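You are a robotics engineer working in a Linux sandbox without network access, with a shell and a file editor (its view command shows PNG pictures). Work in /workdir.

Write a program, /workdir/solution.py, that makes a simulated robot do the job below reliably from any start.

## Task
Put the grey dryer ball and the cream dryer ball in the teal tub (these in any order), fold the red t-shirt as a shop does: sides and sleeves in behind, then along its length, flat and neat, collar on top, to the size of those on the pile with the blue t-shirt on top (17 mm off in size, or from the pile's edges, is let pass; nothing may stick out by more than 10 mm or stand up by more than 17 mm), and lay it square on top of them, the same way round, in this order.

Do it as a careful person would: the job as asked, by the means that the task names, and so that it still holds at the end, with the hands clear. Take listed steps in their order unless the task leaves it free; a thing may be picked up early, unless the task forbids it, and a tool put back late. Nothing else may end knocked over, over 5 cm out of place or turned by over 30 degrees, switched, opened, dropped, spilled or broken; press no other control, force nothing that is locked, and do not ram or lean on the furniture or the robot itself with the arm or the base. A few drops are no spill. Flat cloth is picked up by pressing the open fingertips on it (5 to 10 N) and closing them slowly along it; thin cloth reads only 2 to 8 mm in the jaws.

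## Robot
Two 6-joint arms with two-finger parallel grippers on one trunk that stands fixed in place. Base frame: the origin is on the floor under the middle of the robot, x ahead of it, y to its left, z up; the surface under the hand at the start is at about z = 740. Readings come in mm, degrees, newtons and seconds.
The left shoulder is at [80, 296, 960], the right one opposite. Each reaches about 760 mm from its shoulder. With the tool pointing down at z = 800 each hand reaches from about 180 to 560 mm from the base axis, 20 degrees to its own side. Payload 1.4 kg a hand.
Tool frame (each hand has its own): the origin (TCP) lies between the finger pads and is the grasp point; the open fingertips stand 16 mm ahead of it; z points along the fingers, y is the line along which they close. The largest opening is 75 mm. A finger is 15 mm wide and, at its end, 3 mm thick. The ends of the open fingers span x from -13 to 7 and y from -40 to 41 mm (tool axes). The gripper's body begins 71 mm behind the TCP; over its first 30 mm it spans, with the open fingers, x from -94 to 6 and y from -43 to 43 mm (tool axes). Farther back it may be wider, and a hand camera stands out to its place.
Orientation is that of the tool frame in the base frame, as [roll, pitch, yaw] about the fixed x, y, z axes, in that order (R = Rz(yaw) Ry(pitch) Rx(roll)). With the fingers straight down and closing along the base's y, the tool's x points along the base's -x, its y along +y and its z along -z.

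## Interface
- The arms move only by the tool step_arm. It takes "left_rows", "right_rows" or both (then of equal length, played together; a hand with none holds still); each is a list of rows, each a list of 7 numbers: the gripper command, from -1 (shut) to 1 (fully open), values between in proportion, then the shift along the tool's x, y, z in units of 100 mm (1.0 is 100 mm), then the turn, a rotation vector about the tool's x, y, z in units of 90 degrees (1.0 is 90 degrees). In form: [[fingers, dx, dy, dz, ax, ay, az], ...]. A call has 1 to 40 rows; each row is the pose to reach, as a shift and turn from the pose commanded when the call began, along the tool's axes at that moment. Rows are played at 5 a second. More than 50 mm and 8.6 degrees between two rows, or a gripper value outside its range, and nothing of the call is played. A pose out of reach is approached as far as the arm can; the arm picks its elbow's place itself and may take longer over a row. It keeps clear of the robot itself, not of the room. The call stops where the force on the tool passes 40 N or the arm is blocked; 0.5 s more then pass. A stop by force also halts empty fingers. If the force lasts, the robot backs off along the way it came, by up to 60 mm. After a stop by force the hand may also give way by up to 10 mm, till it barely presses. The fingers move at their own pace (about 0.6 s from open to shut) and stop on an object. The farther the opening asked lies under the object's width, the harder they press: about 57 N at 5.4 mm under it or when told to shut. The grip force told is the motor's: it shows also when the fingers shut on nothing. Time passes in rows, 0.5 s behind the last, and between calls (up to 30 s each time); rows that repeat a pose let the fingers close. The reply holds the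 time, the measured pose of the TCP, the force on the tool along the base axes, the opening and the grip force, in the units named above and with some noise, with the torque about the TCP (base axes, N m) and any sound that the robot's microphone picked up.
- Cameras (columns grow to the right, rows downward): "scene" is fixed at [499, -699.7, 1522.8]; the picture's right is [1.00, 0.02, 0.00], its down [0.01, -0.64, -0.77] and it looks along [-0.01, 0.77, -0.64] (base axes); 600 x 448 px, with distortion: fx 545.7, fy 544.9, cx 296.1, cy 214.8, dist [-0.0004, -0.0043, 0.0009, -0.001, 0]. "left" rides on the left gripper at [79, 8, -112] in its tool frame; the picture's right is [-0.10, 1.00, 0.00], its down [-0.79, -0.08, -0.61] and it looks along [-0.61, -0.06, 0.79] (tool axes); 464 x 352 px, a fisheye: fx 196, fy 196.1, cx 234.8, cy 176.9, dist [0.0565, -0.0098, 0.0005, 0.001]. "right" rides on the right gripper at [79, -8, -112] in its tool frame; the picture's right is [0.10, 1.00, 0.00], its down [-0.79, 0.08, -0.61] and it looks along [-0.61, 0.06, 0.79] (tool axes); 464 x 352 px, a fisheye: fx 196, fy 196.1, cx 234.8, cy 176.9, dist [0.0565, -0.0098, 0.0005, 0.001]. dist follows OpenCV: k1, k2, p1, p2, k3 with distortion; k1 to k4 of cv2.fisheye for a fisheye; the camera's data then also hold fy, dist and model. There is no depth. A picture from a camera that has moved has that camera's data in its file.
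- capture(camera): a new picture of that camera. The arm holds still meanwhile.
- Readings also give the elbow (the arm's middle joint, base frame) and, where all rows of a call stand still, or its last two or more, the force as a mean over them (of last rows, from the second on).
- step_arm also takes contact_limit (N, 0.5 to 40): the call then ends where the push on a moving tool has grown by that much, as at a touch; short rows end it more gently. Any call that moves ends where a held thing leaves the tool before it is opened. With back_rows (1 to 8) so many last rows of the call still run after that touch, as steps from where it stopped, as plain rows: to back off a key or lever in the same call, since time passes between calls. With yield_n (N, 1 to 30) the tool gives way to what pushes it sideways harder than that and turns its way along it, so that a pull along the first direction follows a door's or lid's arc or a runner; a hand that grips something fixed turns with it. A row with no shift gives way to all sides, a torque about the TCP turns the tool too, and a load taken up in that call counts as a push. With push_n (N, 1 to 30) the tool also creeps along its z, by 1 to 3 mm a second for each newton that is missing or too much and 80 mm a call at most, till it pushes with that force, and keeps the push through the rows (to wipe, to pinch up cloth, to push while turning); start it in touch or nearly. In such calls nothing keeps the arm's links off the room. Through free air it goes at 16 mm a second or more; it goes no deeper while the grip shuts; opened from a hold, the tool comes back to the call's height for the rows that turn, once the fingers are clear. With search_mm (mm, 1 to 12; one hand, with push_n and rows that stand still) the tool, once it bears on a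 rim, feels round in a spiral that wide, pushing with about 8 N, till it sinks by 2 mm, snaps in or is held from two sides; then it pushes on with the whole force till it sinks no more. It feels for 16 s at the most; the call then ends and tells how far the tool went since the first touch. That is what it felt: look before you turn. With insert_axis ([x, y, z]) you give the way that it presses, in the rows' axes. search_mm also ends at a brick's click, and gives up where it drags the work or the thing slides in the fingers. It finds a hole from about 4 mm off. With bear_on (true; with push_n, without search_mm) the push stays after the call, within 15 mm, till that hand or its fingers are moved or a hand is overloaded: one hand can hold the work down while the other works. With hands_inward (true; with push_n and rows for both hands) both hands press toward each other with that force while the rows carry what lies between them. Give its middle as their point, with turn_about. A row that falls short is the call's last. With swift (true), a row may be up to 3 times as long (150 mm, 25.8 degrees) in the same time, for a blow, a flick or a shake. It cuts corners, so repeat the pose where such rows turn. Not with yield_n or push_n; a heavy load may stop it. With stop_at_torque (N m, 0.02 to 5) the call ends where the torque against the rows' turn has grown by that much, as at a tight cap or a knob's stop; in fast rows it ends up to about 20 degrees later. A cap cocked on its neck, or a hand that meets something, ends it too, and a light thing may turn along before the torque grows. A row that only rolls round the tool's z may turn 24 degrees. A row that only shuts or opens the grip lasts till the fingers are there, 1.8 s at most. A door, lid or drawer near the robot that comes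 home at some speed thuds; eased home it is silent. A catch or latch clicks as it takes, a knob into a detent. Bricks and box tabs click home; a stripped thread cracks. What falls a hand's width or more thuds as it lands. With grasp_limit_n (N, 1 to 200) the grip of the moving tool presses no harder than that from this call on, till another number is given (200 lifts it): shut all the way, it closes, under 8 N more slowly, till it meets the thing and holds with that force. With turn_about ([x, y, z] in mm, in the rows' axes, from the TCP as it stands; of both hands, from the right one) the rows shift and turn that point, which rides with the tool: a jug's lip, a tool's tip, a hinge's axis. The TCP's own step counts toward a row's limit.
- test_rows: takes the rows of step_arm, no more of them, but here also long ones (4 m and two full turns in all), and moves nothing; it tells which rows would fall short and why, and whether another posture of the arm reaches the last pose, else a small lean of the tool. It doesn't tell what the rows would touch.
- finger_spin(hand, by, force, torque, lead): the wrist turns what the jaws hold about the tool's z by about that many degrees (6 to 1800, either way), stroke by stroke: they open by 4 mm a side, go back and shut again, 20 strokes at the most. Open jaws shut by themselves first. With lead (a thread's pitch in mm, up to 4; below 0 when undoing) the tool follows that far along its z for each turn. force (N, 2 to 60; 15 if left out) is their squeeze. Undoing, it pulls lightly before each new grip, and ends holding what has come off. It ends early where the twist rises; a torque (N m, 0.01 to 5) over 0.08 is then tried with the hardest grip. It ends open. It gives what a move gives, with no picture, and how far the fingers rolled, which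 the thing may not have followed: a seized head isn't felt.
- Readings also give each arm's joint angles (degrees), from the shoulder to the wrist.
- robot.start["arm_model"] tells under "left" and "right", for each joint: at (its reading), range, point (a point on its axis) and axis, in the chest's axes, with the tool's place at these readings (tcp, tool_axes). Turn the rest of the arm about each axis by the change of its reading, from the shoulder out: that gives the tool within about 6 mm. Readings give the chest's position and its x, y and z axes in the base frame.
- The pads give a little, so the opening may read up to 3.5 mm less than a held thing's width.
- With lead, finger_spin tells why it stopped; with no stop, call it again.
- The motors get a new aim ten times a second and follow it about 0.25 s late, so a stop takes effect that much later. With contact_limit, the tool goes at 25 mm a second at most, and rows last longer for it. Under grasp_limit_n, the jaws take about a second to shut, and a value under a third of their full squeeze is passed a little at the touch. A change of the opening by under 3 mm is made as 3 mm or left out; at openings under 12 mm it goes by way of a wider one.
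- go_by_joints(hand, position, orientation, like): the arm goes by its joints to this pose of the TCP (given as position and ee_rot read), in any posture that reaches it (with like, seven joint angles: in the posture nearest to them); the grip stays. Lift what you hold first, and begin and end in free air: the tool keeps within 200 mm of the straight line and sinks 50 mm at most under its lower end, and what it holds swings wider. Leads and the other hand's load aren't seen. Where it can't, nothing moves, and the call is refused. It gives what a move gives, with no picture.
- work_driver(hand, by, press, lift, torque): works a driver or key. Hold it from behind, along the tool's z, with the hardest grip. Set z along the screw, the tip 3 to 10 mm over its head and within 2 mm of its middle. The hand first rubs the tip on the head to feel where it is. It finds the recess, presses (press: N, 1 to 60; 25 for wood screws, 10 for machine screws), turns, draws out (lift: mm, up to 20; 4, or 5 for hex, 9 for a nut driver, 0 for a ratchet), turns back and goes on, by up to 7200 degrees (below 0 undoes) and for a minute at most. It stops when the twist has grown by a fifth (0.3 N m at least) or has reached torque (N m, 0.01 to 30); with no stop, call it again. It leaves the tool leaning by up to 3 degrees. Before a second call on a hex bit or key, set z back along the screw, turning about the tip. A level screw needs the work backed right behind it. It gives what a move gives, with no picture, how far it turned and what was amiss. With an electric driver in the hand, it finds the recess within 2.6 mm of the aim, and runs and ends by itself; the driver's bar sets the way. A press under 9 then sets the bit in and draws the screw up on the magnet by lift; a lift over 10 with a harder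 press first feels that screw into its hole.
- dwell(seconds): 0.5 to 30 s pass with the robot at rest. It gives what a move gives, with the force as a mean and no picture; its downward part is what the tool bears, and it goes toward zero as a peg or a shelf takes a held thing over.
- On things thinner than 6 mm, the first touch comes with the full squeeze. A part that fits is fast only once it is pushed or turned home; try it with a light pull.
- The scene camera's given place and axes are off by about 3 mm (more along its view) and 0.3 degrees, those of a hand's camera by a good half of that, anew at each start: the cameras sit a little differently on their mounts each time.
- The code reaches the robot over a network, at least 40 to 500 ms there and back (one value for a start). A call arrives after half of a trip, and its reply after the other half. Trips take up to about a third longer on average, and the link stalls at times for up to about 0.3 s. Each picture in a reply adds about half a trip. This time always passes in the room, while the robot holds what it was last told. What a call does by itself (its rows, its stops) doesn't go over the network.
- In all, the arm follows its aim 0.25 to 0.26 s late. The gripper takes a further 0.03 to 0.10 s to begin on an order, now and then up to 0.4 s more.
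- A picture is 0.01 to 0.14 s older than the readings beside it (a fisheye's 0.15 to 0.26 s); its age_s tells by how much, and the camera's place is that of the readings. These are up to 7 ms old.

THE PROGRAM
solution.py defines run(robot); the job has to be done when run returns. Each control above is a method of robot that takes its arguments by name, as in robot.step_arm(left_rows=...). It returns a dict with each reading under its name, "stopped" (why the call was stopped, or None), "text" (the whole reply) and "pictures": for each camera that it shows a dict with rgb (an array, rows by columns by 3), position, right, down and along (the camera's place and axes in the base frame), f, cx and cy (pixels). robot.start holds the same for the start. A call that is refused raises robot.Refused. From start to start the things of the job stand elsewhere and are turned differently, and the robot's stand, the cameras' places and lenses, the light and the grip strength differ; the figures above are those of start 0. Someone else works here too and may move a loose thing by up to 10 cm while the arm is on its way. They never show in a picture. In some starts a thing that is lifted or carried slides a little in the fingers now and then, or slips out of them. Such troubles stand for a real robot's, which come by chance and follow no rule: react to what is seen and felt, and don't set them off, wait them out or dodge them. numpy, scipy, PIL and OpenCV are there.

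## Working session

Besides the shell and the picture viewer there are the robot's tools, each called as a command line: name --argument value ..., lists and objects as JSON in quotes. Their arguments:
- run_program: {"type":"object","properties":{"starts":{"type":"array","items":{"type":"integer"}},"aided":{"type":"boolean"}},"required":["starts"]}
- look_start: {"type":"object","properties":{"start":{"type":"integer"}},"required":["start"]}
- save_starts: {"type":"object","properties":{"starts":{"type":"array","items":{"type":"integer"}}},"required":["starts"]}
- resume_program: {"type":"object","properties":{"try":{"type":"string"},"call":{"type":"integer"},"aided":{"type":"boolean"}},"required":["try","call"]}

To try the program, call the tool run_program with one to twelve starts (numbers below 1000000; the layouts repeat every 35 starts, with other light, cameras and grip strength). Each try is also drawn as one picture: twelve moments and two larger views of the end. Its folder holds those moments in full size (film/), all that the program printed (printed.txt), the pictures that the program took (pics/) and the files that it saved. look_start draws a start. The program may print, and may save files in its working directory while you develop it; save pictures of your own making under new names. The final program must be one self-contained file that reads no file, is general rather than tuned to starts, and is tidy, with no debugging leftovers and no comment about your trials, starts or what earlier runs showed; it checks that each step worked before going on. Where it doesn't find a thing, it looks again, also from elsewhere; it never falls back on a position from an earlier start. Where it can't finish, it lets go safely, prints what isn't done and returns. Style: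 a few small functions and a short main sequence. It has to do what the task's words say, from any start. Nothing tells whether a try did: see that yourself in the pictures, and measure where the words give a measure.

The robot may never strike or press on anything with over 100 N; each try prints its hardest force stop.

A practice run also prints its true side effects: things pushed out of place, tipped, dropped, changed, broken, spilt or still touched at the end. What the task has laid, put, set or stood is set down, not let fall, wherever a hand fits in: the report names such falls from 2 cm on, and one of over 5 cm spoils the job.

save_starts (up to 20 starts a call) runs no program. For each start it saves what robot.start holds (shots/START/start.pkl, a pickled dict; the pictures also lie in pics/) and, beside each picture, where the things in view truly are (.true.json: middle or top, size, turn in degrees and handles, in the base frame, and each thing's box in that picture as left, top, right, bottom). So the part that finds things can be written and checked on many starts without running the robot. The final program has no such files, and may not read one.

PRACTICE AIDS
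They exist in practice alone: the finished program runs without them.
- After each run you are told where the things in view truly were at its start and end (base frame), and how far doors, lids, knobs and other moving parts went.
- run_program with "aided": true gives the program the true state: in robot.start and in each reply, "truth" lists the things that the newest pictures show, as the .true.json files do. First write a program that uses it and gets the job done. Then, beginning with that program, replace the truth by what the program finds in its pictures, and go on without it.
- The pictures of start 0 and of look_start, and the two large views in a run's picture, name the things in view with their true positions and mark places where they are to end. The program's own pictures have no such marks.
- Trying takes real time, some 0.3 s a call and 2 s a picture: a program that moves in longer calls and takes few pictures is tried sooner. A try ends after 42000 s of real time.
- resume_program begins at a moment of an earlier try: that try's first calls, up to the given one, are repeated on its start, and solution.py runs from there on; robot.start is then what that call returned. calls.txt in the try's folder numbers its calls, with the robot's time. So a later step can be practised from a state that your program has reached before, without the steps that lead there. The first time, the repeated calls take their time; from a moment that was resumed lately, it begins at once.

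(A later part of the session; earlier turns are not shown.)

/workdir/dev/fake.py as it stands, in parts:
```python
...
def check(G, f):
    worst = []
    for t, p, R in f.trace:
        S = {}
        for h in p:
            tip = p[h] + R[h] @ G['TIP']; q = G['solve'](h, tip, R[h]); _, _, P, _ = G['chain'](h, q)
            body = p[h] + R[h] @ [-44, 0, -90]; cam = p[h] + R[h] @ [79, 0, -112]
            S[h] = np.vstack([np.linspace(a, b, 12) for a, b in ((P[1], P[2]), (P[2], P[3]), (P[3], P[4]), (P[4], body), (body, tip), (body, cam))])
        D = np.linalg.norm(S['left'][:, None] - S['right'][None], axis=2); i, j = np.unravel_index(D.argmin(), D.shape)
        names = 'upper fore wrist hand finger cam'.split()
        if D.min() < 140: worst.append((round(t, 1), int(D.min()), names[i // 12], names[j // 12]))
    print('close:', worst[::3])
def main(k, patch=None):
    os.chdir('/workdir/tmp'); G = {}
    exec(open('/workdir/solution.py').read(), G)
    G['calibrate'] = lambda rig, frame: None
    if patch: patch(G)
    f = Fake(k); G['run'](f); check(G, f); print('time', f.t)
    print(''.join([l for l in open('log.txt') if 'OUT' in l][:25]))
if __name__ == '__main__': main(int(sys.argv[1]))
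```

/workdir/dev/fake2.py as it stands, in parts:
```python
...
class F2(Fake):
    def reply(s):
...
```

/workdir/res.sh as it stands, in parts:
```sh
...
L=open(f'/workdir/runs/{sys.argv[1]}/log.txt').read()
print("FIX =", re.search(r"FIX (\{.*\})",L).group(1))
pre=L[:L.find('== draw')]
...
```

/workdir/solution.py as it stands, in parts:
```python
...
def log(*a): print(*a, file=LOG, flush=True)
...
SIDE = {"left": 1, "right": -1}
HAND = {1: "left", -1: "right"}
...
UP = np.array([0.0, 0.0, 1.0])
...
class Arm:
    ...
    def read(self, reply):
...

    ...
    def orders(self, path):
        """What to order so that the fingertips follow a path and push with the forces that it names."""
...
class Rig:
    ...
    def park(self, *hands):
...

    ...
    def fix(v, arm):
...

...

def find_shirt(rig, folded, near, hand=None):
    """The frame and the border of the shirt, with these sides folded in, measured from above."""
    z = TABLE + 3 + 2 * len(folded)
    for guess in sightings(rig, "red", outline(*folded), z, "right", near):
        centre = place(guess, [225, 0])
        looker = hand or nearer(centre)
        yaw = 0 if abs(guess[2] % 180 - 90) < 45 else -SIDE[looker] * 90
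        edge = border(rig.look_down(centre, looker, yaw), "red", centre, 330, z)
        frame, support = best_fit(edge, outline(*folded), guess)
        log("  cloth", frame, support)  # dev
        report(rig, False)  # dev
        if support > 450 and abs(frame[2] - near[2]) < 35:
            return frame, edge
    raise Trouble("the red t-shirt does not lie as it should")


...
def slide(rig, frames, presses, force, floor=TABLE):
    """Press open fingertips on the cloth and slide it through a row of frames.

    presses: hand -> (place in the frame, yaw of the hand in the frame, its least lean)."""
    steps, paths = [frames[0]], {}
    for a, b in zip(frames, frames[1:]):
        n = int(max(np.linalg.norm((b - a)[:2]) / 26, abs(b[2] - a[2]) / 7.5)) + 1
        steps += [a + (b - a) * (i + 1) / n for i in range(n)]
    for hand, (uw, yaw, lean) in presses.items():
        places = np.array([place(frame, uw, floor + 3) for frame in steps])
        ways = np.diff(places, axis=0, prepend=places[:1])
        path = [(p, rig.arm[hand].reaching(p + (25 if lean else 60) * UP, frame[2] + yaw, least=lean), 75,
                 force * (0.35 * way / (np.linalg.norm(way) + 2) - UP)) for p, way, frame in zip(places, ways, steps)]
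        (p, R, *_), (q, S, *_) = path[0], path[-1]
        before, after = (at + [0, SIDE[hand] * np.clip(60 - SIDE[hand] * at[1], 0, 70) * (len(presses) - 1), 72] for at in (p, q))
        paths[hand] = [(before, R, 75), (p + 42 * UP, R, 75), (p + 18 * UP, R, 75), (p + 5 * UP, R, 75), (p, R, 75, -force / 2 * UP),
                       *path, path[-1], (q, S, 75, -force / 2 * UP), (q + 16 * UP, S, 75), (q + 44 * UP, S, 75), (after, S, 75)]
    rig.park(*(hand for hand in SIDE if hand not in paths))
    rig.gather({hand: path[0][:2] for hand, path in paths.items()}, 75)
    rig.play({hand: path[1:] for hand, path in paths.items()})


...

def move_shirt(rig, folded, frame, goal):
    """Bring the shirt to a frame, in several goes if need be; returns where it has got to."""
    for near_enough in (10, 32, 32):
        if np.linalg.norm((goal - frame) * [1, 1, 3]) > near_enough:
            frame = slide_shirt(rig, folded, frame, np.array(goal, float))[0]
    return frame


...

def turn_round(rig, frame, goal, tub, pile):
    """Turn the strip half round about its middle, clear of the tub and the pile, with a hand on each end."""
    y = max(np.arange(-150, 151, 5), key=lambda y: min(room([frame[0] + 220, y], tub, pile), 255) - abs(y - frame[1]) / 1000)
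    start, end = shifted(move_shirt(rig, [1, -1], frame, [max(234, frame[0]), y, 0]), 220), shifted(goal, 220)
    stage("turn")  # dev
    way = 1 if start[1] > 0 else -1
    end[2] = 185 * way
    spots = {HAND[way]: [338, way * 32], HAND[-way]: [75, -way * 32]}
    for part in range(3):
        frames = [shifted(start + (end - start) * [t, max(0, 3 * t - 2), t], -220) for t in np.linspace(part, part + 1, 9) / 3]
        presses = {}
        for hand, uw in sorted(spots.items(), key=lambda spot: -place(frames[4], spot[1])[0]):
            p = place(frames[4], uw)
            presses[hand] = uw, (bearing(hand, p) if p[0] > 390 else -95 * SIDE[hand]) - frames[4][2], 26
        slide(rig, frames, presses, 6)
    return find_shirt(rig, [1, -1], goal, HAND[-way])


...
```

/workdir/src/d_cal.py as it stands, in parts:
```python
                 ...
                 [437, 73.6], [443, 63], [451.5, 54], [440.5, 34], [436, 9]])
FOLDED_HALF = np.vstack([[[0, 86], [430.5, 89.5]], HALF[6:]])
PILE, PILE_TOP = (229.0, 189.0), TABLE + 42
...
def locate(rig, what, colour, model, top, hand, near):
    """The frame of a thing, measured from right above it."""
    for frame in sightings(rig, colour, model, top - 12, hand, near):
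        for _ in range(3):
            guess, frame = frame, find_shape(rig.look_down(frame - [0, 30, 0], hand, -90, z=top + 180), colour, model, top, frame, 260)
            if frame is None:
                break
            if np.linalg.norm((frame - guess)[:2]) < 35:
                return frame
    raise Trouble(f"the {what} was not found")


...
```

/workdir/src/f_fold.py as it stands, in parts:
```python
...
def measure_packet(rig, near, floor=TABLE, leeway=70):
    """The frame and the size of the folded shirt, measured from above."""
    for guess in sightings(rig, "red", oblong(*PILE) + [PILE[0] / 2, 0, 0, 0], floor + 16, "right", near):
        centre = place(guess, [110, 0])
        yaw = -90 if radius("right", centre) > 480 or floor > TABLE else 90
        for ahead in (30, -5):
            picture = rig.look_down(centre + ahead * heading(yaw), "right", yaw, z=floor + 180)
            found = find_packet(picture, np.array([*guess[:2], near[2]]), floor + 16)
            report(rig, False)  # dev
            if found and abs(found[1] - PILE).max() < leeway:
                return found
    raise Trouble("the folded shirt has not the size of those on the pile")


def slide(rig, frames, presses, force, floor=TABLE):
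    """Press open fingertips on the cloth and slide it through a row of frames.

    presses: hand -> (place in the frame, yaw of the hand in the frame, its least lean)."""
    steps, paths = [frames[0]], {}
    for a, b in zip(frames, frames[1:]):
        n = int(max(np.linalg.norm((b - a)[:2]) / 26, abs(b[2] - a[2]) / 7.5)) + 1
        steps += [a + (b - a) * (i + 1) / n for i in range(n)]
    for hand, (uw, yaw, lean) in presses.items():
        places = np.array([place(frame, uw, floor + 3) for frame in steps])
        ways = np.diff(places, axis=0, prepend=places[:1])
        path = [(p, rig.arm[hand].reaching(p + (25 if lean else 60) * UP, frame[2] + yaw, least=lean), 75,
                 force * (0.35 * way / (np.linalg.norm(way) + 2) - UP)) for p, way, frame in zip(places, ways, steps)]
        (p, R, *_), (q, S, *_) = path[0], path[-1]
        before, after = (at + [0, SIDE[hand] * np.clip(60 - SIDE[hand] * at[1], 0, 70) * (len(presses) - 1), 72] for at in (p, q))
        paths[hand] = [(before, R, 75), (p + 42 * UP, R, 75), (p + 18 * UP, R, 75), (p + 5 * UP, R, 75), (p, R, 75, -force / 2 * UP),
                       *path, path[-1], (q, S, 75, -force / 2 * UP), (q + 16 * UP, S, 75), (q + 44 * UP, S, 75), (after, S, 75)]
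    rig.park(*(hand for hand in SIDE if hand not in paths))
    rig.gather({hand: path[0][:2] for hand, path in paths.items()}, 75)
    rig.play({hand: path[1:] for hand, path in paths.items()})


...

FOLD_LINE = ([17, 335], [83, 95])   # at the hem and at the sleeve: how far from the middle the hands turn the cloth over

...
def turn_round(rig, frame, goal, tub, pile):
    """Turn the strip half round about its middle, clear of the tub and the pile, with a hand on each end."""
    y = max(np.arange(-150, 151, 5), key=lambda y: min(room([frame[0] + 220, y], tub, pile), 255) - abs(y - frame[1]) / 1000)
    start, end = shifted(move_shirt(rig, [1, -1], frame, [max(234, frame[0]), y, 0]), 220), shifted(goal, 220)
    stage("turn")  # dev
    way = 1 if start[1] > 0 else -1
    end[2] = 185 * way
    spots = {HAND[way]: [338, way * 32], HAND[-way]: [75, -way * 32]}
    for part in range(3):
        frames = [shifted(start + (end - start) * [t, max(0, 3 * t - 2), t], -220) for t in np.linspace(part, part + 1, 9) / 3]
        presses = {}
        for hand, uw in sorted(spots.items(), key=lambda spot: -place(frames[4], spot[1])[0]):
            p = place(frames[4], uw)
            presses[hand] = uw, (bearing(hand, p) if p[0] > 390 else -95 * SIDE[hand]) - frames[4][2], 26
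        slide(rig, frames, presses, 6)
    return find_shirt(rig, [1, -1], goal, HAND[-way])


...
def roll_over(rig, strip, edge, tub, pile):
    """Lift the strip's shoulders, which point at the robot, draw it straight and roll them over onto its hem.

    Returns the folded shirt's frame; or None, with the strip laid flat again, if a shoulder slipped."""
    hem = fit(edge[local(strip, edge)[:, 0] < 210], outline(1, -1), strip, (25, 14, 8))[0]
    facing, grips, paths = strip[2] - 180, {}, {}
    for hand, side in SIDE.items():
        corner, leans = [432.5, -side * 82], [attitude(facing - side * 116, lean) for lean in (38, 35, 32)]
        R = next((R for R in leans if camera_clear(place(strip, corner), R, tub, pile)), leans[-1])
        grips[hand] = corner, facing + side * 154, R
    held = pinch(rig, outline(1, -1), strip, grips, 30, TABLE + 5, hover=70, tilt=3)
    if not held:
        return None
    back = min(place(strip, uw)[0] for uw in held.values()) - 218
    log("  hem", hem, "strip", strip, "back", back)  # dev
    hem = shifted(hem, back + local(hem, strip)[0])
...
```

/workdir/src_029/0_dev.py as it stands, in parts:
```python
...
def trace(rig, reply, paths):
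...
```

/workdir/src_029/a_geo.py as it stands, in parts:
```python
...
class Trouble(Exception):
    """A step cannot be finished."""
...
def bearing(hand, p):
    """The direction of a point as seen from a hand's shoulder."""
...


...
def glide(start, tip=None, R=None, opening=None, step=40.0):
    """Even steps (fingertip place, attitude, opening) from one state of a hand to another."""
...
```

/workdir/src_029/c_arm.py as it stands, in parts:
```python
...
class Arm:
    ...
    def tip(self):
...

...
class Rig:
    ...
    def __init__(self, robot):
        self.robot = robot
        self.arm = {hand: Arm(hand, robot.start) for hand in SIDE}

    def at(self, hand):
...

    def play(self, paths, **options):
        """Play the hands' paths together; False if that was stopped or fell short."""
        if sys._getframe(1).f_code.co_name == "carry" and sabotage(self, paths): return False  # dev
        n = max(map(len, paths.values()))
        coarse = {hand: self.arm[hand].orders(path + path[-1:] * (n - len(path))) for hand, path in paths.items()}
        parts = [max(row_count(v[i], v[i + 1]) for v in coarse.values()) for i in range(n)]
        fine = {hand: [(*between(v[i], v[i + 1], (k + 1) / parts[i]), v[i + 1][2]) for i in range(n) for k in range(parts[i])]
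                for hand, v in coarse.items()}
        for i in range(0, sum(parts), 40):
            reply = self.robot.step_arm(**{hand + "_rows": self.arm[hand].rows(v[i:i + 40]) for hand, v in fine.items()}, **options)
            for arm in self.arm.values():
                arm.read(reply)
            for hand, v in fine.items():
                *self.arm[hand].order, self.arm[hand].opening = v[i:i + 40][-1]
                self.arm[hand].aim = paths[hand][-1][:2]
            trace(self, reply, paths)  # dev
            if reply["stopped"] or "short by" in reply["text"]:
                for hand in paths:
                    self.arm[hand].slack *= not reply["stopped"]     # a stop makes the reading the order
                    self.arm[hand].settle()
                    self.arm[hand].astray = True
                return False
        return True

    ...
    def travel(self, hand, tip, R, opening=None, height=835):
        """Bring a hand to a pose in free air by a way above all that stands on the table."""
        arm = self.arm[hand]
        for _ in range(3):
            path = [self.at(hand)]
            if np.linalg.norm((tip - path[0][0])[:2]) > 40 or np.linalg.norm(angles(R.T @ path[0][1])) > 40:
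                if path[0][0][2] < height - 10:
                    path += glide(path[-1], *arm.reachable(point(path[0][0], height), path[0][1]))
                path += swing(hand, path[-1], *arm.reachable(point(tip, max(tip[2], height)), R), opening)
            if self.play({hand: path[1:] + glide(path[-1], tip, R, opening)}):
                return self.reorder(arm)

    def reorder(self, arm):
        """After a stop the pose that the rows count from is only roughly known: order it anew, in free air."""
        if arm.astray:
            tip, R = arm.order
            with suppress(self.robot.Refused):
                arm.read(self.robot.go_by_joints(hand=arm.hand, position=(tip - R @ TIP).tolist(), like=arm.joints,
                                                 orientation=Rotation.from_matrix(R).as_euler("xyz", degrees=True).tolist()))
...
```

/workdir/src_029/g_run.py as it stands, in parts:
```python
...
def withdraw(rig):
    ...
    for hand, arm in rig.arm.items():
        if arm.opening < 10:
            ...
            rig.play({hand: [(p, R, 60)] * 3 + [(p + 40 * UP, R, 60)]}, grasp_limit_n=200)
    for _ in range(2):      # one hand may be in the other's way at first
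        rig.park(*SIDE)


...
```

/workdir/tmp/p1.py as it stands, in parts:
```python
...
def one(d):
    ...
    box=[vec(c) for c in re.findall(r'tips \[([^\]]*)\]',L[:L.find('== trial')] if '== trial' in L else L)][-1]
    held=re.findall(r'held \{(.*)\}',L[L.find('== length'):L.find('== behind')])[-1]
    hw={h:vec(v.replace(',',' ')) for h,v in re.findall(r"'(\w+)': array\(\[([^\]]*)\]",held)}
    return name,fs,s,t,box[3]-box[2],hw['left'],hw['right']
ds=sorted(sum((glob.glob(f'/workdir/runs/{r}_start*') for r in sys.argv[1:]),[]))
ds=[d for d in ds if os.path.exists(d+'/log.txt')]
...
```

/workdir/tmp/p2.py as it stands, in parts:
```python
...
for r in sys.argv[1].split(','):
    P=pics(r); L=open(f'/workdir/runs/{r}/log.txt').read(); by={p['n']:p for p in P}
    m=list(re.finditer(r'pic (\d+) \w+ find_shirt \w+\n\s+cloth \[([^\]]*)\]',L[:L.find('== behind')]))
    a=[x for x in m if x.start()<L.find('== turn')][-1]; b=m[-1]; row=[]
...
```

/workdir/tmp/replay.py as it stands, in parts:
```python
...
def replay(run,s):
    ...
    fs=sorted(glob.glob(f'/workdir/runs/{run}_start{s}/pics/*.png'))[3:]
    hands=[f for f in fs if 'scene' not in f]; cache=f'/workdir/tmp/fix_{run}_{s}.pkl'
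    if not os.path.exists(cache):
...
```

```bash
cd /workdir; cat dev/fake.py | head -70; cat > tmp/t1.py <<'E'
"""Replay turn_round kinematically with a run's calibration and frames; least distance between the arms' skeletons per part."""
import sys, os, re, glob, ast, numpy as np
os.makedirs('/workdir/tmp/f', exist_ok=True); os.chdir('/workdir/tmp/f')
G={}; exec(open('/workdir/solution.py').read(),G)
np.set_printoptions(precision=0,suppress=True,linewidth=200)
vec=lambda s: np.array([float(v) for v in s.split()])
names='upper fore wrist hand finger cam'.split()
def skel(h,tip,R):
    q=G['solve'](h,tip,R); _,_,P,_=G['chain'](h,q); p=tip-R@G['TIP']
    body=p+R@[-44,0,-90]; cam=p+R@[87,-9*G['SIDE'][h],-122]
    return np.vstack([np.linspace(a,b,14) for a,b in ((P[1],P[2]),(P[2],P[3]),(P[3],P[4]),(P[4],body),(body,tip),(body,cam))])
def dist(l,r):
    D=np.linalg.norm(skel('left',*l[:2])[:,None]-skel('right',*r[:2])[None],axis=2); i,j=np.unravel_index(D.argmin(),D.shape)
    return D.min(),names[i//14]+str(i%14),names[j//14]+str(j%14)
class Rig(G['Rig']):
    def __init__(s,fix):
        s.arm={}; s.rec=[]
        for h in G['SIDE']:
            a=G['Arm'].__new__(G['Arm']); a.hand,a.fix,a.slack,a.opening,a.astray=h,np.array(fix[h]),np.zeros(6),75.,False
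            a.aim=G['PARK'][h]; a.order=a.aim; s.arm[h]=a
    def play(s,paths,**k):
        n=max(map(len,paths.values())); o={h:s.arm[h].orders(p+p[-1:]*(n-len(p)))[1:] for h,p in paths.items()}
        ds=[dist(*[(o[h][i] if h in o else s.arm[h].order) for h in ('left','right')]) for i in range(n)]
        s.rec.append((sys._getframe(1).f_code.co_name,ds))
        for h,p in paths.items(): s.arm[h].aim=p[-1][:2]; s.arm[h].order=o[h][-1][:2]
        return True
def replay(fix,frame,goal):
    rig=Rig(fix); G['move_shirt']=lambda *a: frame; G['find_shirt']=lambda rig,*a: rig.park(G['HAND'][-G['SIDE'][a[2]]]); G['room']=lambda *a:255
    G['turn_round'](rig,frame,goal,None,None); return rig.rec
if __name__=='__main__':
  for d in sorted(sum((glob.glob(f'/workdir/runs/{r}_start*') for r in sys.argv[1:]),[])):
    try: L=open(d+'/log.txt').read(); fix=ast.literal_eval(re.search(r"FIX (\{.*\})",L).group(1))
    except: continue
    if '== length' not in L: continue
    frame=vec(re.findall(r'cloth \[([^\]]*)\]',L[:L.find('== turn')])[-1]); flat=vec(re.findall(r'cloth \[([^\]]*)\]',L)[0])
    k=int(d.split('start')[1])%35; lay=G['LAYOUTS'][k]
    goal=np.array([max(668,flat[0]+412),np.clip(0,lay[3]+300,lay[1]+351-275),180])
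    rec=replay(fix,frame,goal); out=[]
    for who,ds in rec:
        if who=='slide': i=int(np.argmin([x[0] for x in ds])); out.append(f"{ds[i][0]:.0f} {ds[i][1]}/{ds[i][2]} @{i}/{len(ds)}")
    tr=min((x for who,ds in rec if who!='slide' for x in ds),key=lambda x:x[0])
    print(d[-12:],k,frame,goal,' | '.join(out),'| travel',round(tr[0]),tr[1:], 'MEET' if 'meet the other' in L else '')
    if 'meet the other' in L: print([round(x[0]) for x in [ds for who,ds in rec if who=='slide'][-1]])
E
OMP_NUM_THREADS=1 python tmp/t1.py 030 027 026
```

```text
"""Kinematic stand-in for the robot, to catch coding errors and reach problems."""
import sys, os, pickle, numpy as np
sys.path.insert(0, '/workdir')
import tools
from scipy.spatial.transform import Rotation as Ro
class Refused(Exception): pass
class Fake:
    Refused = Refused
    def __init__(s, k):
        s.start = tools.load(k); s.start['truth'] = list(tools.truth(k).values()); s.t = 0
        s.p = {h: np.array(s.start[h + '_position'], float) for h in ('left', 'right')}
        s.R = {h: Ro.from_euler('xyz', s.start[h + '_ee_rot'], degrees=True).as_matrix() for h in s.p}
        s.w = {h: 75 for h in s.p}; s.trace = []
    def reply(s):
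        r = dict(clock=s.t, stopped=None, text='clock')
        for h in s.p:
            r.update({h + '_position': s.p[h].tolist(), h + '_ee_rot': Ro.from_matrix(s.R[h]).as_euler('xyz', degrees=True).tolist(), h + '_width': max(3, s.w[h]), h + '_wrist_force': [0, 0, 0], h + '_ft_torque': [0, 0, 0], h + '_grasp_force': 0})
        return r
    def step_arm(s, **k):
        p0, R0 = dict(s.p), dict(s.R)
        rows = {h: k[h + '_rows'] for h in s.p if h + '_rows' in k}
        n = {len(v) for v in rows.values()}; assert len(n) == 1; n = n.pop(); assert 1 <= n <= 40
        for i in range(n):
            for h, v in rows.items():
                p, R = p0[h] + R0[h] @ v[i][1:4] * 100, R0[h] @ Ro.from_rotvec(np.array(v[i][4:]) * 90, degrees=True).as_matrix()
                assert np.linalg.norm(p - s.p[h]) <= 50 and np.degrees(Ro.from_matrix(R.T @ s.R[h]).magnitude()) <= 8.6, 'row too long'
                s.p[h], s.R[h], s.w[h] = p, R, (v[i][0] + 1) * 37.5
            s.t += .2; s.trace.append((s.t, dict(s.p), dict(s.R)))
        s.t += .7
        return s.reply()
    def test_rows(s, **k): return dict(text='every row is in reach')
    def capture(s, camera): return dict(pictures=s.start['pictures'], truth=s.start['truth'])
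def check(G, f):
    worst = []
    for t, p, R in f.trace:
        S = {}
        for h in p:
            tip = p[h] + R[h] @ G['TIP']; q = G['solve'](h, tip, R[h]); _, _, P, _ = G['chain'](h, q)
            body = p[h] + R[h] @ [-44, 0, -90]; cam = p[h] + R[h] @ [79, 0, -112]
            S[h] = np.vstack([np.linspace(a, b, 12) for a, b in ((P[1], P[2]), (P[2], P[3]), (P[3], P[4]), (P[4], body), (body, tip), (body, cam))])
        D = np.linalg.norm(S['left'][:, None] - S['right'][None], axis=2); i, j = np.unravel_index(D.argmin(), D.shape)
        names = 'upper fore wrist hand finger cam'.split()
        if D.min() < 140: worst.append((round(t, 1), int(D.min()), names[i // 12], names[j // 12]))
    print('close:', worst[::3])
def main(k, patch=None):
    os.chdir('/workdir/tmp'); G = {}
    exec(open('/workdir/solution.py').read(), G)
    G['calibrate'] = lambda rig, frame: None
    if patch: patch(G)
    f = Fake(k); G['run'](f); check(G, f); print('time', f.t)
    print(''.join([l for l in open('log.txt') if 'OUT' in l][:25]))
if __name__ == '__main__': main(int(sys.argv[1]))
026_start425 5 [236.  94.  -2.] [668  34 180] 214 cam13/finger7 @23/26 | 254 finger13/finger13 @2/26 | 146 wrist10/fore7 @20/26 | travel 217 ('finger3', 'cam13') 
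026_start427 7 [241.  74.  -2.] [668  20 180] 227 fore4/wrist9 @0/26 | 273 finger13/finger13 @23/26 | 157 wrist13/fore7 @20/26 | travel 207 ('finger6', 'cam13') 
026_start430 10 [251.  18.   3.] [668   0 180] 250 fore6/hand6 @0/26 | 270 finger13/finger13 @0/26 | 151 wrist11/fore6 @24/26 | travel 181 ('finger6', 'cam13') 
026_start432 12 [242.  68.  -3.] [686.   1. 180.] 221 cam13/finger3 @0/26 | 267 finger13/finger12 @23/26 | 145 hand6/fore6 @24/26 | travel 184 ('finger8', 'cam13') 
026_start434 14 [240. -86.   2.] [686. -44. 180.] 213 hand2/fore4 @0/26 | 262 finger13/finger12 @0/26 | 147 fore9/hand3 @20/26 | travel 216 ('cam13', 'finger3') 
026_start435 15 [239. -30.   2.] [687.   0. 180.] 236 hand7/fore5 @0/26 | 267 finger13/finger13 @0/26 | 138 fore7/wrist8 @20/26 | travel 169 ('cam13', 'finger6') 
026_start437 17 [241. -31.   2.] [668   0 180] 230 hand2/fore6 @0/26 | 271 finger13/finger13 @23/26 | 148 fore5/wrist13 @24/26 | travel 186 ('cam13', 'finger5') 
026_start441 21 [239. -39.   2.] [668   0 180] 225 hand3/fore5 @0/26 | 261 finger13/finger13 @23/26 | 135 fore5/wrist12 @24/26 | travel 162 ('cam13', 'finger7') 
026_start446 26 [238.  22.   1.] [668   0 180] 237 fore6/hand4 @0/26 | 267 finger13/finger13 @23/26 | 146 wrist11/fore5 @24/26 | travel 177 ('finger5', 'cam13') 
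026_start447 27 [236. -34.   2.] [668   0 180] 230 finger5/cam12 @23/26 | 260 finger12/finger13 @23/26 | 141 fore6/wrist12 @24/26 | travel 176 ('cam13', 'finger7') 
026_start450 30 [240. -30.   2.] [668   0 180] 219 finger8/cam13 @0/26 | 254 finger13/finger13 @0/26 | 146 fore5/hand1 @24/26 | travel 167 ('cam13', 'finger7') 
027_start455 0 [240.  49.  -2.] [687.   0. 180.] 227 fore6/wrist9 @0/26 | 268 finger13/finger13 @23/26 | 149 hand4/fore6 @24/26 | travel 176 ('finger7', 'cam13') 
027_start458 3 [236.  -6.  -2.] [685.   0. 180.] 236 wrist11/fore7 @0/26 | 265 hand11/hand13 @0/26 | 137 fore5/hand3 @24/26 | travel 173 ('cam13', 'finger6') 
027_start460 5 [235.  95.  -1.] [668  34 180] 215 cam13/finger7 @23/26 | 255 finger13/finger13 @2/26 | 148 wrist10/fore7 @20/26 | travel 218 ('finger3', 'cam13') 
027_start465 10 [244.  18.   3.] [668   0 180] 251 fore6/hand6 @0/26 | 272 finger13/finger13 @0/26 | 150 wrist9/fore6 @20/26 | travel 184 ('finger6', 'cam13') 
027_start473 18 [236.  28.  -3.] [686.   0. 180.] 224 cam13/finger6 @0/26 | 264 finger13/finger11 @23/26 | 140 hand3/fore6 @24/26 | travel 171 ('finger8', 'cam13') 
027_start477 22 [237. -35.   2.] [668   0 180] 216 finger6/cam13 @0/26 | 252 finger11/finger13 @23/26 | 140 fore5/hand3 @24/26 | travel 160 ('cam13', 'finger9') 
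027_start480 25 [240.  24.  -2.] [668   0 180] 233 fore5/hand6 @0/26 | 268 finger13/finger13 @0/26 | 147 wrist11/fore6 @24/26 | travel 180 ('finger6', 'cam13') 
027_start483 28 [240.  17.   2.] [668   0 180] 237 cam12/finger7 @0/26 | 256 finger13/finger13 @0/26 | 146 hand1/fore5 @24/26 | travel 165 ('finger8', 'cam13') 
027_start484 29 [238. -84.   2.] [668 -44 180] 223 finger7/cam13 @23/26 | 257 finger13/finger13 @23/26 | 157 fore6/hand6 @24/26 | travel 212 ('cam13', 'finger8') 
027_start485 30 [240. -31.   2.] [668   0 180] 220 finger8/cam13 @0/26 | 257 finger13/finger13 @2/26 | 145 fore5/hand2 @24/26 | travel 171 ('cam13', 'finger7') 
027_start488 33 [239.  16.   3.] [685.   0. 180.] 244 cam11/finger5 @24/26 | 264 finger13/finger13 @23/26 | 139 wrist12/fore6 @24/26 | travel 164 ('finger6', 'cam13') 
027_start489 34 [234.  90.  -1.] [668  39 180] 210 cam13/finger4 @23/26 | 256 finger13/finger13 @2/26 | 148 hand1/fore8 @20/26 | travel 216 ('finger7', 'cam13') 
030_start561 1 [238.  24.  -2.] [668   0 180] 230 fore5/hand4 @0/26 | 265 finger13/finger12 @23/26 | 139 wrist11/fore6 @24/26 | travel 168 ('finger7', 'cam13') 
030_start568 8 [234.  12.  -2.] [668   0 180] 234 cam11/finger5 @0/26 | 259 finger13/finger11 @0/26 | 140 hand3/fore5 @24/26 | travel 167 ('finger9', 'cam13') 
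030_start570 10 [238.  18.   2.] [668   0 180] 250 fore5/hand5 @0/26 | 270 finger13/finger13 @0/26 | 152 wrist11/fore6 @24/26 | travel 182 ('finger6', 'cam13') 
030_start574 14 [242. -88.   1.] [688. -44. 180.] 215 finger6/cam13 @23/26 | 262 finger13/finger12 @0/26 | 146 fore9/hand3 @20/26 | travel 218 ('finger4', 'cam13') 
030_start575 15 [243. -31.   3.] [686.   0. 180.] 233 hand6/fore4 @0/26 | 264 finger13/finger13 @0/26 | 139 fore7/wrist9 @20/26 | travel 168 ('cam13', 'finger7') 
030_start579 19 [240.  75.  -1.] [668  17 180] 227 fore4/hand1 @0/26 | 274 finger12/finger13 @23/26 | 152 wrist10/fore7 @20/26 | travel 206 ('finger3', 'cam13') 
030_start581 21 [239. -35.   3.] [668   0 180] 220 hand3/fore5 @0/26 | 260 finger13/finger13 @0/26 | 139 fore5/wrist11 @24/26 | travel 158 ('cam13', 'finger7') 
030_start582 22 [237. -46.   4.] [668   0 180] 212 finger6/cam13 @0/26 | 253 finger11/finger13 @23/26 | 137 fore4/hand4 @24/26 | travel 162 ('cam13', 'finger9') MEET
[165, 165, 165, 171, 177, 171, 171, 171, 171, 172, 172, 172, 172, 172, 170, 170, 170, 169, 166, 162, 148, 148, 153, 144, 137, 233]
030_start586 26 [240.  18.   2.] [668   0 180] 239 fore6/hand4 @0/26 | 268 finger13/finger13 @23/26 | 143 wrist11/fore5 @24/26 | travel 176 ('finger5', 'cam13') 
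030_start589 29 [239. -88.   3.] [668 -44 180] 219 finger7/cam13 @23/26 | 254 finger13/finger13 @23/26 | 157 fore6/hand5 @24/26 | travel 209 ('cam13', 'finger8') 
030_start590 30 [239. -39.   3.] [668   0 180] 218 finger8/cam13 @0/26 | 256 finger13/finger13 @0/26 | 149 fore5/hand1 @24/26 | travel 169 ('cam13', 'finger7') 
030_start593 33 [241.  19.   2.] [685.   0. 180.] 241 fore6/hand3 @0/26 | 266 finger13/finger13 @0/26 | 138 hand1/fore6 @24/26 | travel 166 ('finger7', 'cam13') 
```

```bash
cd /workdir; cat > tmp/t2.py <<'E'
import sys; sys.path.insert(0,'/workdir/tmp')
import t1
from t1 import *
src=open('/workdir/solution.py').read()
cases=[]
for d in sorted(glob.glob('/workdir/runs/030_start*')+glob.glob('/workdir/runs/027_start*')):
    L=open(d+'/log.txt').read(); fix=ast.literal_eval(re.search(r"FIX (\{.*\})",L).group(1))
    if '== length' not in L: continue
    frame=vec(re.findall(r'cloth \[([^\]]*)\]',L[:L.find('== turn')])[-1]); flat=vec(re.findall(r'cloth \[([^\]]*)\]',L)[0])
    k=int(d.split('start')[1])%35; lay=G['LAYOUTS'][k]
    cases.append((d[-3:],fix,frame,np.array([max(668,flat[0]+412),np.clip(0,lay[3]+300,lay[1]+351-275),180])))
lift=("(q + 44 * UP, S, 75), (after, S, 75)]","((q + after) / 2 - 4 * UP, S, 75), (after, S, 75)]")
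for name,reps in (('now',[]),('diag',[lift]),('diag yaw80',[lift,("-95 * SIDE[hand]","-80 * SIDE[hand]")]),('diag yaw70',[lift,("-95 * SIDE[hand]","-70 * SIDE[hand]")]),('diag yaw110',[lift,("-95 * SIDE[hand]","-110 * SIDE[hand]")]),
   ('diag lean32',[lift,("frames[4][2], 26","frames[4][2], 32")]),('diag 182',[lift,("185 * way","182 * way")]),('diag spot',[lift,("[338, way * 32], HAND[-way]: [75, -way * 32]","[342, way * 24], HAND[-way]: [75, -way * 24]")])):
    s=src
    for a,b in reps: assert a in s; s=s.replace(a,b)
    exec(s,G); out=[]
    for n,fix,frame,goal in cases:
        rec=replay(fix,frame,goal); ds=[ds for who,ds in rec if who=='slide'][-1]
        out.append((min(x[0] for x in ds[:-4]),min(x[0] for x in ds[-4:]),min(x[0] for who,ds in rec if who!='slide' for x in ds)))
        if n=='582': me=np.round(out[-1])
    print(name,'pressed/lift/travel min',np.min(out,0),'mean',np.mean(out,0),'582',me)
E
OMP_NUM_THREADS=1 python tmp/t2.py
```

```text
now pressed/lift/travel min [138.9 137.  158.2] mean [148.4 145.4 180.9] 582 [148. 137. 162.]
diag pressed/lift/travel min [138.9 141.6 158.2] mean [148.4 149.4 180.9] 582 [148. 144. 162.]
diag yaw80 pressed/lift/travel min [140.4 141.6 160.5] mean [150.  150.1 182.5] 582 [149. 145. 162.]
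diag yaw70 pressed/lift/travel min [139.2 140.5 160.3] mean [149.  148.9 182.8] 582 [149. 144. 162.]
diag yaw110 pressed/lift/travel min [133.9 138.7 153.2] mean [143.5 146.1 174.2] 582 [143. 142. 158.]
diag lean32 pressed/lift/travel min [149.4 158.  157.4] mean [162. 167. 179.] 582 [164. 160. 161.]
diag 182 pressed/lift/travel min [148.6 149.7 162.9] mean [157.2 158.4 184.6] 582 [160. 155. 167.]
diag spot pressed/lift/travel min [151.3 153.  165.8] mean [160.9 161.5 186.6] 582 [163. 158. 170.]
```

```bash
cd /workdir; python - <<'E'
def sub(p,*pairs):
    s=open(p).read()
    for a,b in pairs:
        assert s.count(a)==1,(p,a,s.count(a)); s=s.replace(a,b)
    open(p,'w').write(s)
sub('src/f_fold.py',
 ("[83, 95]) ","[84, 97]) "),("[432.5, -side * 82]","[432, -side * 84]"),
 ("for ahead in (30, -5):","for ahead in (15, -10):"),
 ("(q + 16 * UP, S, 75), (q + 44 * UP, S, 75), (after, S, 75)]","(q + 16 * UP, S, 75), ((q + after) / 2, S, 75), (after, S, 75)]"),
 ("""            presses[hand] = uw, (bearing(hand, p) if p[0] > 390 else -95 * SIDE[hand]) - frames[4][2], 26
""","""            yaw, lean = (bearing(hand, p), 26) if p[0] > 390 else (-95 * SIDE[hand], 32)    # the near hand leans clear of the other arm
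            presses[hand] = uw, yaw - frames[4][2], lean
"""))
sub('src/d_cal.py',("[[0, 86], [430.5, 89.5]]","[[0, 87], [430, 91]]"))
sub('src/c_arm.py',
 ("""        self.robot = robot
""","""        self.robot, self.crossed = robot, False
"""),
 ("""            trace(self, reply, paths)  # dev
""","""            trace(self, reply, paths)  # dev
            self.crossed = "meet the other arm" in reply["text"]
"""),
 ("""        for _ in range(3):
            path = [self.at(hand)]
""","""        for _ in range(3):
            if self.crossed:
                self.uncross()
            path = [self.at(hand)]
"""),
 ("""                return self.reorder(arm)
""","""                return self.reorder(arm)
        if np.linalg.norm(arm.tip() - tip) > 60:
            raise Trouble(f"the {hand} arm's way is blocked")

    def uncross(self):
        \"\"\"Draw both hands toward their own sides after one arm has come in the other's way.\"\"\"
        self.play({hand: glide(self.at(hand), self.at(hand)[0] + [0, 90 * side, 25], step=20) for hand, side in SIDE.items()})
"""))
sub('src/g_run.py',
 ("""    for _ in range(2):      # one hand may be in the other's way at first
        rig.park(*SIDE)
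""","""    for hand in 2 * list(SIDE):     # one hand may be in the other's way at first
        with suppress(Trouble):
            rig.park(hand)
"""))
E
./build.sh; sed -i "s/s.arm={}; s.rec=\[\]/s.arm={}; s.rec=[]; s.crossed=False/" tmp/t1.py; OMP_NUM_THREADS=1 python tmp/t1.py 030 027 | cut -c1-200; grep -h "short by" runs/0{19,20,22,26,27,30}_start*/log.txt | grep -v "other arm" | cut -c1-250 | sort | uniq -c | sort -rn | head -20; cat src/e_ball.py; cat src/h_resume.py
```

```text
027_start455 0 [240.  49.  -2.] [687.   0. 180.] 241 cam11/finger5 @0/26 | 268 finger13/finger13 @23/26 | 162 finger13/cam13 @20/26 | travel 180 ('finger7', 'cam13') 
027_start458 3 [236.  -6.  -2.] [685.   0. 180.] 242 finger5/cam9 @23/26 | 265 hand11/hand13 @0/26 | 158 fore6/hand6 @23/26 | travel 177 ('cam13', 'finger7') 
027_start460 5 [235.  95.  -1.] [668  34 180] 220 cam13/finger9 @23/26 | 255 finger13/finger13 @2/26 | 160 finger9/cam13 @20/26 | travel 218 ('finger3', 'cam13') 
027_start465 10 [244.  18.   3.] [668   0 180] 260 cam12/finger9 @24/26 | 272 finger13/finger13 @0/26 | 165 finger8/cam13 @20/26 | travel 185 ('finger8', 'cam13') 
027_start473 18 [236.  28.  -3.] [686.   0. 180.] 229 cam13/finger8 @0/26 | 264 finger13/finger11 @23/26 | 160 hand6/fore7 @23/26 | travel 174 ('finger9', 'cam13') 
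027_start477 22 [237. -35.   2.] [668   0 180] 220 finger9/cam13 @0/26 | 252 finger11/finger13 @23/26 | 161 fore5/hand6 @23/26 | travel 164 ('cam13', 'finger9') 
027_start480 25 [240.  24.  -2.] [668   0 180] 241 cam13/finger8 @24/26 | 268 finger13/finger13 @0/26 | 164 finger8/cam13 @20/26 | travel 181 ('finger8', 'cam13') 
027_start483 28 [240.  17.   2.] [668   0 180] 241 cam13/finger10 @0/26 | 256 finger13/finger13 @0/26 | 165 finger9/cam13 @19/26 | travel 168 ('finger9', 'cam13') 
027_start484 29 [238. -84.   2.] [668 -44 180] 227 finger10/cam13 @0/26 | 257 finger13/finger13 @23/26 | 172 cam13/finger13 @20/26 | travel 212 ('cam13', 'finger8') 
027_start485 30 [240. -31.   2.] [668   0 180] 223 finger11/cam13 @0/26 | 257 finger13/finger13 @2/26 | 168 fore5/hand4 @23/26 | travel 174 ('cam13', 'finger8') 
027_start488 33 [239.  16.   3.] [685.   0. 180.] 249 cam11/finger8 @24/26 | 264 finger13/finger13 @23/26 | 150 finger10/cam13 @20/26 | travel 168 ('finger7', 'cam13') 
027_start489 34 [234.  90.  -1.] [668  39 180] 217 cam13/finger6 @23/26 | 256 finger13/finger13 @2/26 | 159 finger11/cam13 @20/26 | travel 218 ('finger8', 'cam13') 
030_start561 1 [238.  24.  -2.] [668   0 180] 245 fore5/hand9 @0/26 | 265 finger13/finger12 @23/26 | 156 finger9/cam13 @20/26 | travel 169 ('finger8', 'cam13') 
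030_start568 8 [234.  12.  -2.] [668   0 180] 233 cam10/finger3 @23/26 | 259 finger13/finger11 @0/26 | 162 hand5/fore5 @23/26 | travel 169 ('finger10', 'cam13') 
030_start570 10 [238.  18.   2.] [668   0 180] 257 cam12/finger9 @24/26 | 270 finger13/finger13 @0/26 | 165 finger8/cam13 @20/26 | travel 183 ('finger8', 'cam13') 
030_start574 14 [242. -88.   1.] [688. -44. 180.] 220 finger9/cam13 @23/26 | 262 finger13/finger12 @0/26 | 163 cam13/finger13 @20/26 | travel 220 ('cam13', 'finger3') 
030_start575 15 [243. -31.   3.] [686.   0. 180.] 244 finger11/cam13 @0/26 | 264 finger13/finger13 @0/26 | 149 cam13/finger9 @20/26 | travel 171 ('cam13', 'finger8') 
030_start579 19 [240.  75.  -1.] [668  17 180] 242 cam13/finger7 @24/26 | 274 finger12/finger13 @23/26 | 163 finger9/cam13 @20/26 | travel 206 ('finger3', 'cam13') 
030_start581 21 [239. -35.   3.] [668   0 180] 235 hand8/fore6 @0/26 | 260 finger13/finger13 @0/26 | 154 cam13/finger9 @20/26 | travel 162 ('cam13', 'finger8') 
030_start582 22 [237. -46.   4.] [668   0 180] 216 finger9/cam13 @0/26 | 253 finger11/finger13 @23/26 | 160 fore4/hand6 @23/26 | travel 166 ('cam13', 'finger9') MEET
[169, 170, 170, 176, 182, 175, 175, 176, 175, 176, 176, 177, 176, 176, 176, 175, 174, 173, 172, 173, 166, 166, 171, 160, 199, 236]
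030_start586 26 [240.  18.   2.] [668   0 180] 247 cam12/finger8 @0/26 | 268 finger13/finger13 @23/26 | 162 finger9/cam13 @20/26 | travel 179 ('finger7', 'cam13') 
030_start589 29 [239. -88.   3.] [668 -44 180] 223 finger9/cam13 @23/26 | 254 finger13/finger13 @23/26 | 169 cam13/finger13 @20/26 | travel 209 ('cam13', 'finger8') 
030_start590 30 [239. -39.   3.] [668   0 180] 221 finger10/cam13 @0/26 | 256 finger13/finger13 @0/26 | 168 cam13/finger10 @20/26 | travel 173 ('cam13', 'finger8') 
030_start593 33 [241.  19.   2.] [685.   0. 180.] 248 cam12/finger8 @0/26 | 266 finger13/finger13 @0/26 | 153 finger11/cam13 @20/26 | travel 170 ('finger8', 'cam13') 
      3   TEXT nudge/play ["right hand out of reach, approached as far as the arm can: row 1 (row 1: the arm would meet the robot's body; short by 12.0 mm and 4.0 degrees)"]
      1   TEXT nudge/play ["right hand out of reach, approached as far as the arm can: row 1 (row 1: the arm would meet the robot's body; short by 9.0 mm and 1.0 degrees)"]
      1   TEXT nudge/play ["right hand out of reach, approached as far as the arm can: row 1 (row 1: the arm would meet the robot's body; short by 49.0 mm and 3.0 degrees)"]
      1   TEXT nudge/play ["right hand out of reach, approached as far as the arm can: row 1 (row 1: the arm would meet the robot's body; short by 47.0 mm and 2.0 degrees)"]
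      1   TEXT nudge/play ["right hand out of reach, approached as far as the arm can: row 1 (row 1: the arm would meet the robot's body; short by 44.0 mm and 3.0 degrees)"]
      1   TEXT nudge/play ["right hand out of reach, approached as far as the arm can: row 1 (row 1: the arm would meet the robot's body; short by 43.0 mm and 2.0 degrees)"]
      1   TEXT nudge/play ["right hand out of reach, approached as far as the arm can: row 1 (row 1: the arm would meet the robot's body; short by 39.0 mm and 2.0 degrees)"]
      1   TEXT nudge/play ["right hand out of reach, approached as far as the arm can: row 1 (row 1: the arm would meet the robot's body; short by 35.0 mm and 2.0 degrees)"]
      1   TEXT nudge/play ["right hand out of reach, approached as far as the arm can: row 1 (row 1: the arm would meet the robot's body; short by 33.0 mm and 2.0 degrees)"]
      1   TEXT nudge/play ["right hand out of reach, approached as far as the arm can: row 1 (row 1: the arm would meet the robot's body; short by 32.0 mm and 2.0 degrees)"]
      1   TEXT nudge/play ["right hand out of reach, approached as far as the arm can: row 1 (row 1: the arm would meet the robot's body; short by 25.0 mm and 2.0 degrees)"]
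      1   TEXT nudge/play ["right hand out of reach, approached as far as the arm can: row 1 (row 1: the arm would meet the robot's body; short by 11.0 mm and 1.0 degrees)"]
      1   TEXT nudge/play ["right hand out of reach, approached as far as the arm can: row 1 (row 1: the arm would meet the robot's body; short by 10.0 mm and 1.0 degrees)"]


# ---------------------------------------------------------------- the dryer balls

DEEP = 8        # how far the fingertips reach past a ball's middle


def room(p, tub, pile):
    """How far points are from the nearer of the tub and the pile."""
    return np.minimum(gap(p, tub, TUB), gap(p, pile, PILE))


def ball_attitude(arm, p, tub, pile):
    """An attitude for taking a ball that keeps the open hand off the tub, the pile and the trunk."""
    def merit(option):
        roll, R = option
        clearance = min(room(p + R[:, 1] * w, tub, pile) for w in (-55, 55))
        nearest = min((p + R @ [x, y, -75])[0] for x in (-94, 6) for y in (-62, 62))
        return min(clearance, 25) - abs(roll) / 6 - 100 * (not arm.reaches(p + R[:, 2] * DEEP, R)) + 3 * min(0, nearest - 165)

    out = bearing(arm.hand, p)
    return max(((roll, arm.upright(p + 45 * UP + 8 * heading(out), out + roll, 270, 10)) for roll in range(-75, 76, 25)), key=merit)[1]


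def take_ball(rig, hand, p, tub, pile):
    """Take the ball that lies at about p; False if there is none or it is not in the jaws."""
    rig.park(HAND[-SIDE[hand]])
    for _ in range(4):
        R = ball_attitude(rig.arm[hand], p, tub, pile)
        rig.travel(hand, p - R[:, 2] * 25 + 30 * UP, R, 75)
        picture = rig.look(hand)
        expected, p = p, find_ball(picture, p, 135, lambda at: gap(at, tub, TUB) > 0)
        if p is None:
            return False
        if np.linalg.norm(p - expected) < 15:
            break
    if (tint(sample(picture, lattice(p, 40, 40, TABLE)), "red") > 0).any():
        p = p + unit(picture["position"] - p) * 4 + 2 * UP
    path = glide(rig.at(hand), p - R[:, 2] * 30) + glide((p - R[:, 2] * 30, R, 75), p + R[:, 2] * DEEP, step=14)
    if rig.play({hand: path + path[-1:]}):
        rig.play({hand: [(*rig.at(hand)[:2], 0)] * 7}, grasp_limit_n=25)
    if 38 < rig.arm[hand].width < 60:
        return True
    release_ball(rig, hand, 75)
    return False


def release_ball(rig, hand, opening):
    p, R, _ = rig.at(hand)
    rig.play({hand: [(p, R, opening)] * 3 + glide((p, R, opening), p - R[:, 2] * 30 + 40 * UP, step=20)}, grasp_limit_n=200)


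def carry_ball(rig, hand, goal, R, tub, pile):
    """Carry the ball, as low as the things on the table allow, to above a place; False if it was lost."""
    tip, R0, _ = rig.at(hand)
    start = (tip - R0[:, 2] * DEEP, R0, 0)
    path = [(point(p, TABLE + BALL + 42 + 18 * np.clip((95 - room(p, tub, pile)) / 30, 0, 1)) + Rp[:, 2] * DEEP, Rp, 0)
            for p, Rp, _ in [start] + glide(start, goal, R, step=24)]
    return rig.carry({hand: glide(rig.at(hand), path[0][0], step=15) + path[1:]}, 35)


def set_ball_down(rig, hand, goal, R):
    above = glide(rig.at(hand), point(goal + R[:, 2] * DEEP, rig.at(hand)[0][2]), R, step=15)
    rig.play({hand: above + glide(above[-1], goal + R[:, 2] * DEEP, step=12)})
    release_ball(rig, hand, 63)


def fetch_ball(rig, relay, tub, pile, least):
    """Get a ball from the table into the left hand; the right hand first brings it to relay where that is needed."""
    for picture in views(rig, "right"):
        p = find_ball(picture, (480, 0), 650, lambda at: room(at, tub, pile) > 10, least)
        if p is not None and radius("left", p) > max(min(590, p[0] + 230), radius("right", p)):
            if not take_ball(rig, "right", p, tub, pile):
                continue
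            R = rig.arm["right"].reaching(relay + 60 * UP)
            if not carry_ball(rig, "right", relay, R, tub, pile):
                release_ball(rig, "right", 75)
                return False
            set_ball_down(rig, "right", relay, R)
            p = point(relay, TABLE + BALL)
        if p is not None and take_ball(rig, "left", p, tub, pile):
            return True
    return False


def put_in_tub(rig, along, tub, pile):
    """Set the ball in the left hand down in the tub, so far along from its middle."""
    for _ in range(3):
        goal = place(tub, [along, 0], TABLE + BALL + 7)
        R = rig.arm["left"].reaching(goal + 60 * UP, tub[2])
        if not carry_ball(rig, "left", goal, R, tub, pile):
            return release_ball(rig, "left", 75)
        seen = find_shape(rig.look("left"), "teal", oblong(*TUB), TUB_TOP, tub, 220)
        expected, tub = tub, tub if seen is None else np.array([*seen[:2], (seen[2] + 90) % 180 - 90])
        if np.linalg.norm((tub - expected)[:2]) < 15:
            break
    set_ball_down(rig, "left", place(tub, [along, 0], goal[2]), R)


def balls_in_tub(picture, tub):
    balls = []
    for _ in range(2):
        p = find_ball(picture, tub, 90, lambda at: np.all(
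            [gap(at, tub, TUB) < -12] + [np.linalg.norm(at - ball, axis=-1) > 42 for ball in balls], axis=0))
        if p is not None:
            balls.append(p)
    return balls


def stow_balls(rig, shirt, pile):
    """Put both balls in the tub and return the tub's frame."""
    tub, relay = None, np.array([420, 0.6 * shirt[1], TABLE + BALL + 6])
    for least in (0.62, 0.62, 0.62, 0.58, 0.54, 0.5, 0.5):
        tub = find_tub(rig, tub)
        inside = balls_in_tub(rig.look("left"), tub)
        if len(inside) == 2:
            return tub
        if fetch_ball(rig, relay, tub, pile, least):
            put_in_tub(rig, -42 if inside and local(tub, inside[0])[0] > 0 else 42, tub, pile)
    raise Trouble("the two balls are not both in the tub")


def run(robot):
    rig = Rig(robot)
    V.update(ARCS[ARC])
    for h, a in rig.arm.items():
        a.fix = np.array(FIX[h]); a.settle(); a.astray = True
    rig.reorder(rig.arm["right"])
    pile, packet, size = (np.array(v) for v in SEEN)
    goal = shifted(pile, max(-3 - size[0] / 2, TRUNK + 15 - pile[0] + abs(heading(pile[2])[1]) * size[1] / 2))
    stage("behind"); rig.look("scene"); report(rig, False)
    stage("draw")
    packet = measure_packet(rig, draw_onto(rig, packet, size, pile, goal), PILE_TOP)[0]
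    log("  OFF", offset(packet, goal))
    rig.travel("right", *rig.arm["right"].reachable(place(pile, [70, 240], 790), attitude(-45, 45)), 75); rig.look("right")
    withdraw(rig)
    report(rig)
```

```bash
cd /workdir; diff -r src src_029; grep -l "robot's body" runs/0{19,20,22,26,27,30}_start*/log.txt
```

```text
diff -r src/c_arm.py src_029/c_arm.py
117c117
<         self.robot, self.crossed = robot, False
---
>         self.robot = robot
139d138
<             self.crossed = "meet the other arm" in reply["text"]
171,172d169
<             if self.crossed:
<                 self.uncross()
180,185d176
<         if np.linalg.norm(arm.tip() - tip) > 60:
<             raise Trouble(f"the {hand} arm's way is blocked")
< 
<     def uncross(self):
<         """Draw both hands toward their own sides after one arm has come in the other's way."""
<         self.play({hand: glide(self.at(hand), self.at(hand)[0] + [0, 90 * side, 25], step=20) for hand, side in SIDE.items()})
diff -r src/d_cal.py src_029/d_cal.py
8c8
< FOLDED_HALF = np.vstack([[[0, 87], [430, 91]], HALF[6:]])
---
> FOLDED_HALF = np.vstack([[[0, 86], [430.5, 89.5]], HALF[6:]])
diff -r src/f_fold.py src_029/f_fold.py
26c26
<         for ahead in (15, -10):
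---
>         for ahead in (30, -5):
51c51
<                        *path, path[-1], (q, S, 75, -force / 2 * UP), (q + 16 * UP, S, 75), ((q + after) / 2, S, 75), (after, S, 75)]
---
>                        *path, path[-1], (q, S, 75, -force / 2 * UP), (q + 16 * UP, S, 75), (q + 44 * UP, S, 75), (after, S, 75)]
127c127
< FOLD_LINE = ([17, 335], [84, 97])   # at the hem and at the sleeve: how far from the middle the hands turn the cloth over
---
> FOLD_LINE = ([17, 335], [83, 95])   # at the hem and at the sleeve: how far from the middle the hands turn the cloth over
242,243c242
<             yaw, lean = (bearing(hand, p), 26) if p[0] > 390 else (-95 * SIDE[hand], 32)    # the near hand leans clear of the other arm
<             presses[hand] = uw, yaw - frames[4][2], lean
---
>             presses[hand] = uw, (bearing(hand, p) if p[0] > 390 else -95 * SIDE[hand]) - frames[4][2], 26
271c270
<         corner, leans = [432, -side * 84], [attitude(facing - side * 116, lean) for lean in (38, 35, 32)]
---
>         corner, leans = [432.5, -side * 82], [attitude(facing - side * 116, lean) for lean in (38, 35, 32)]
diff -r src/g_run.py src_029/g_run.py
12,14c12,13
<     for hand in 2 * list(SIDE):     # one hand may be in the other's way at first
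<         with suppress(Trouble):
<             rig.park(hand)
---
>     for _ in range(2):      # one hand may be in the other's way at first
>         rig.park(*SIDE)
runs/020_start320/log.txt
```

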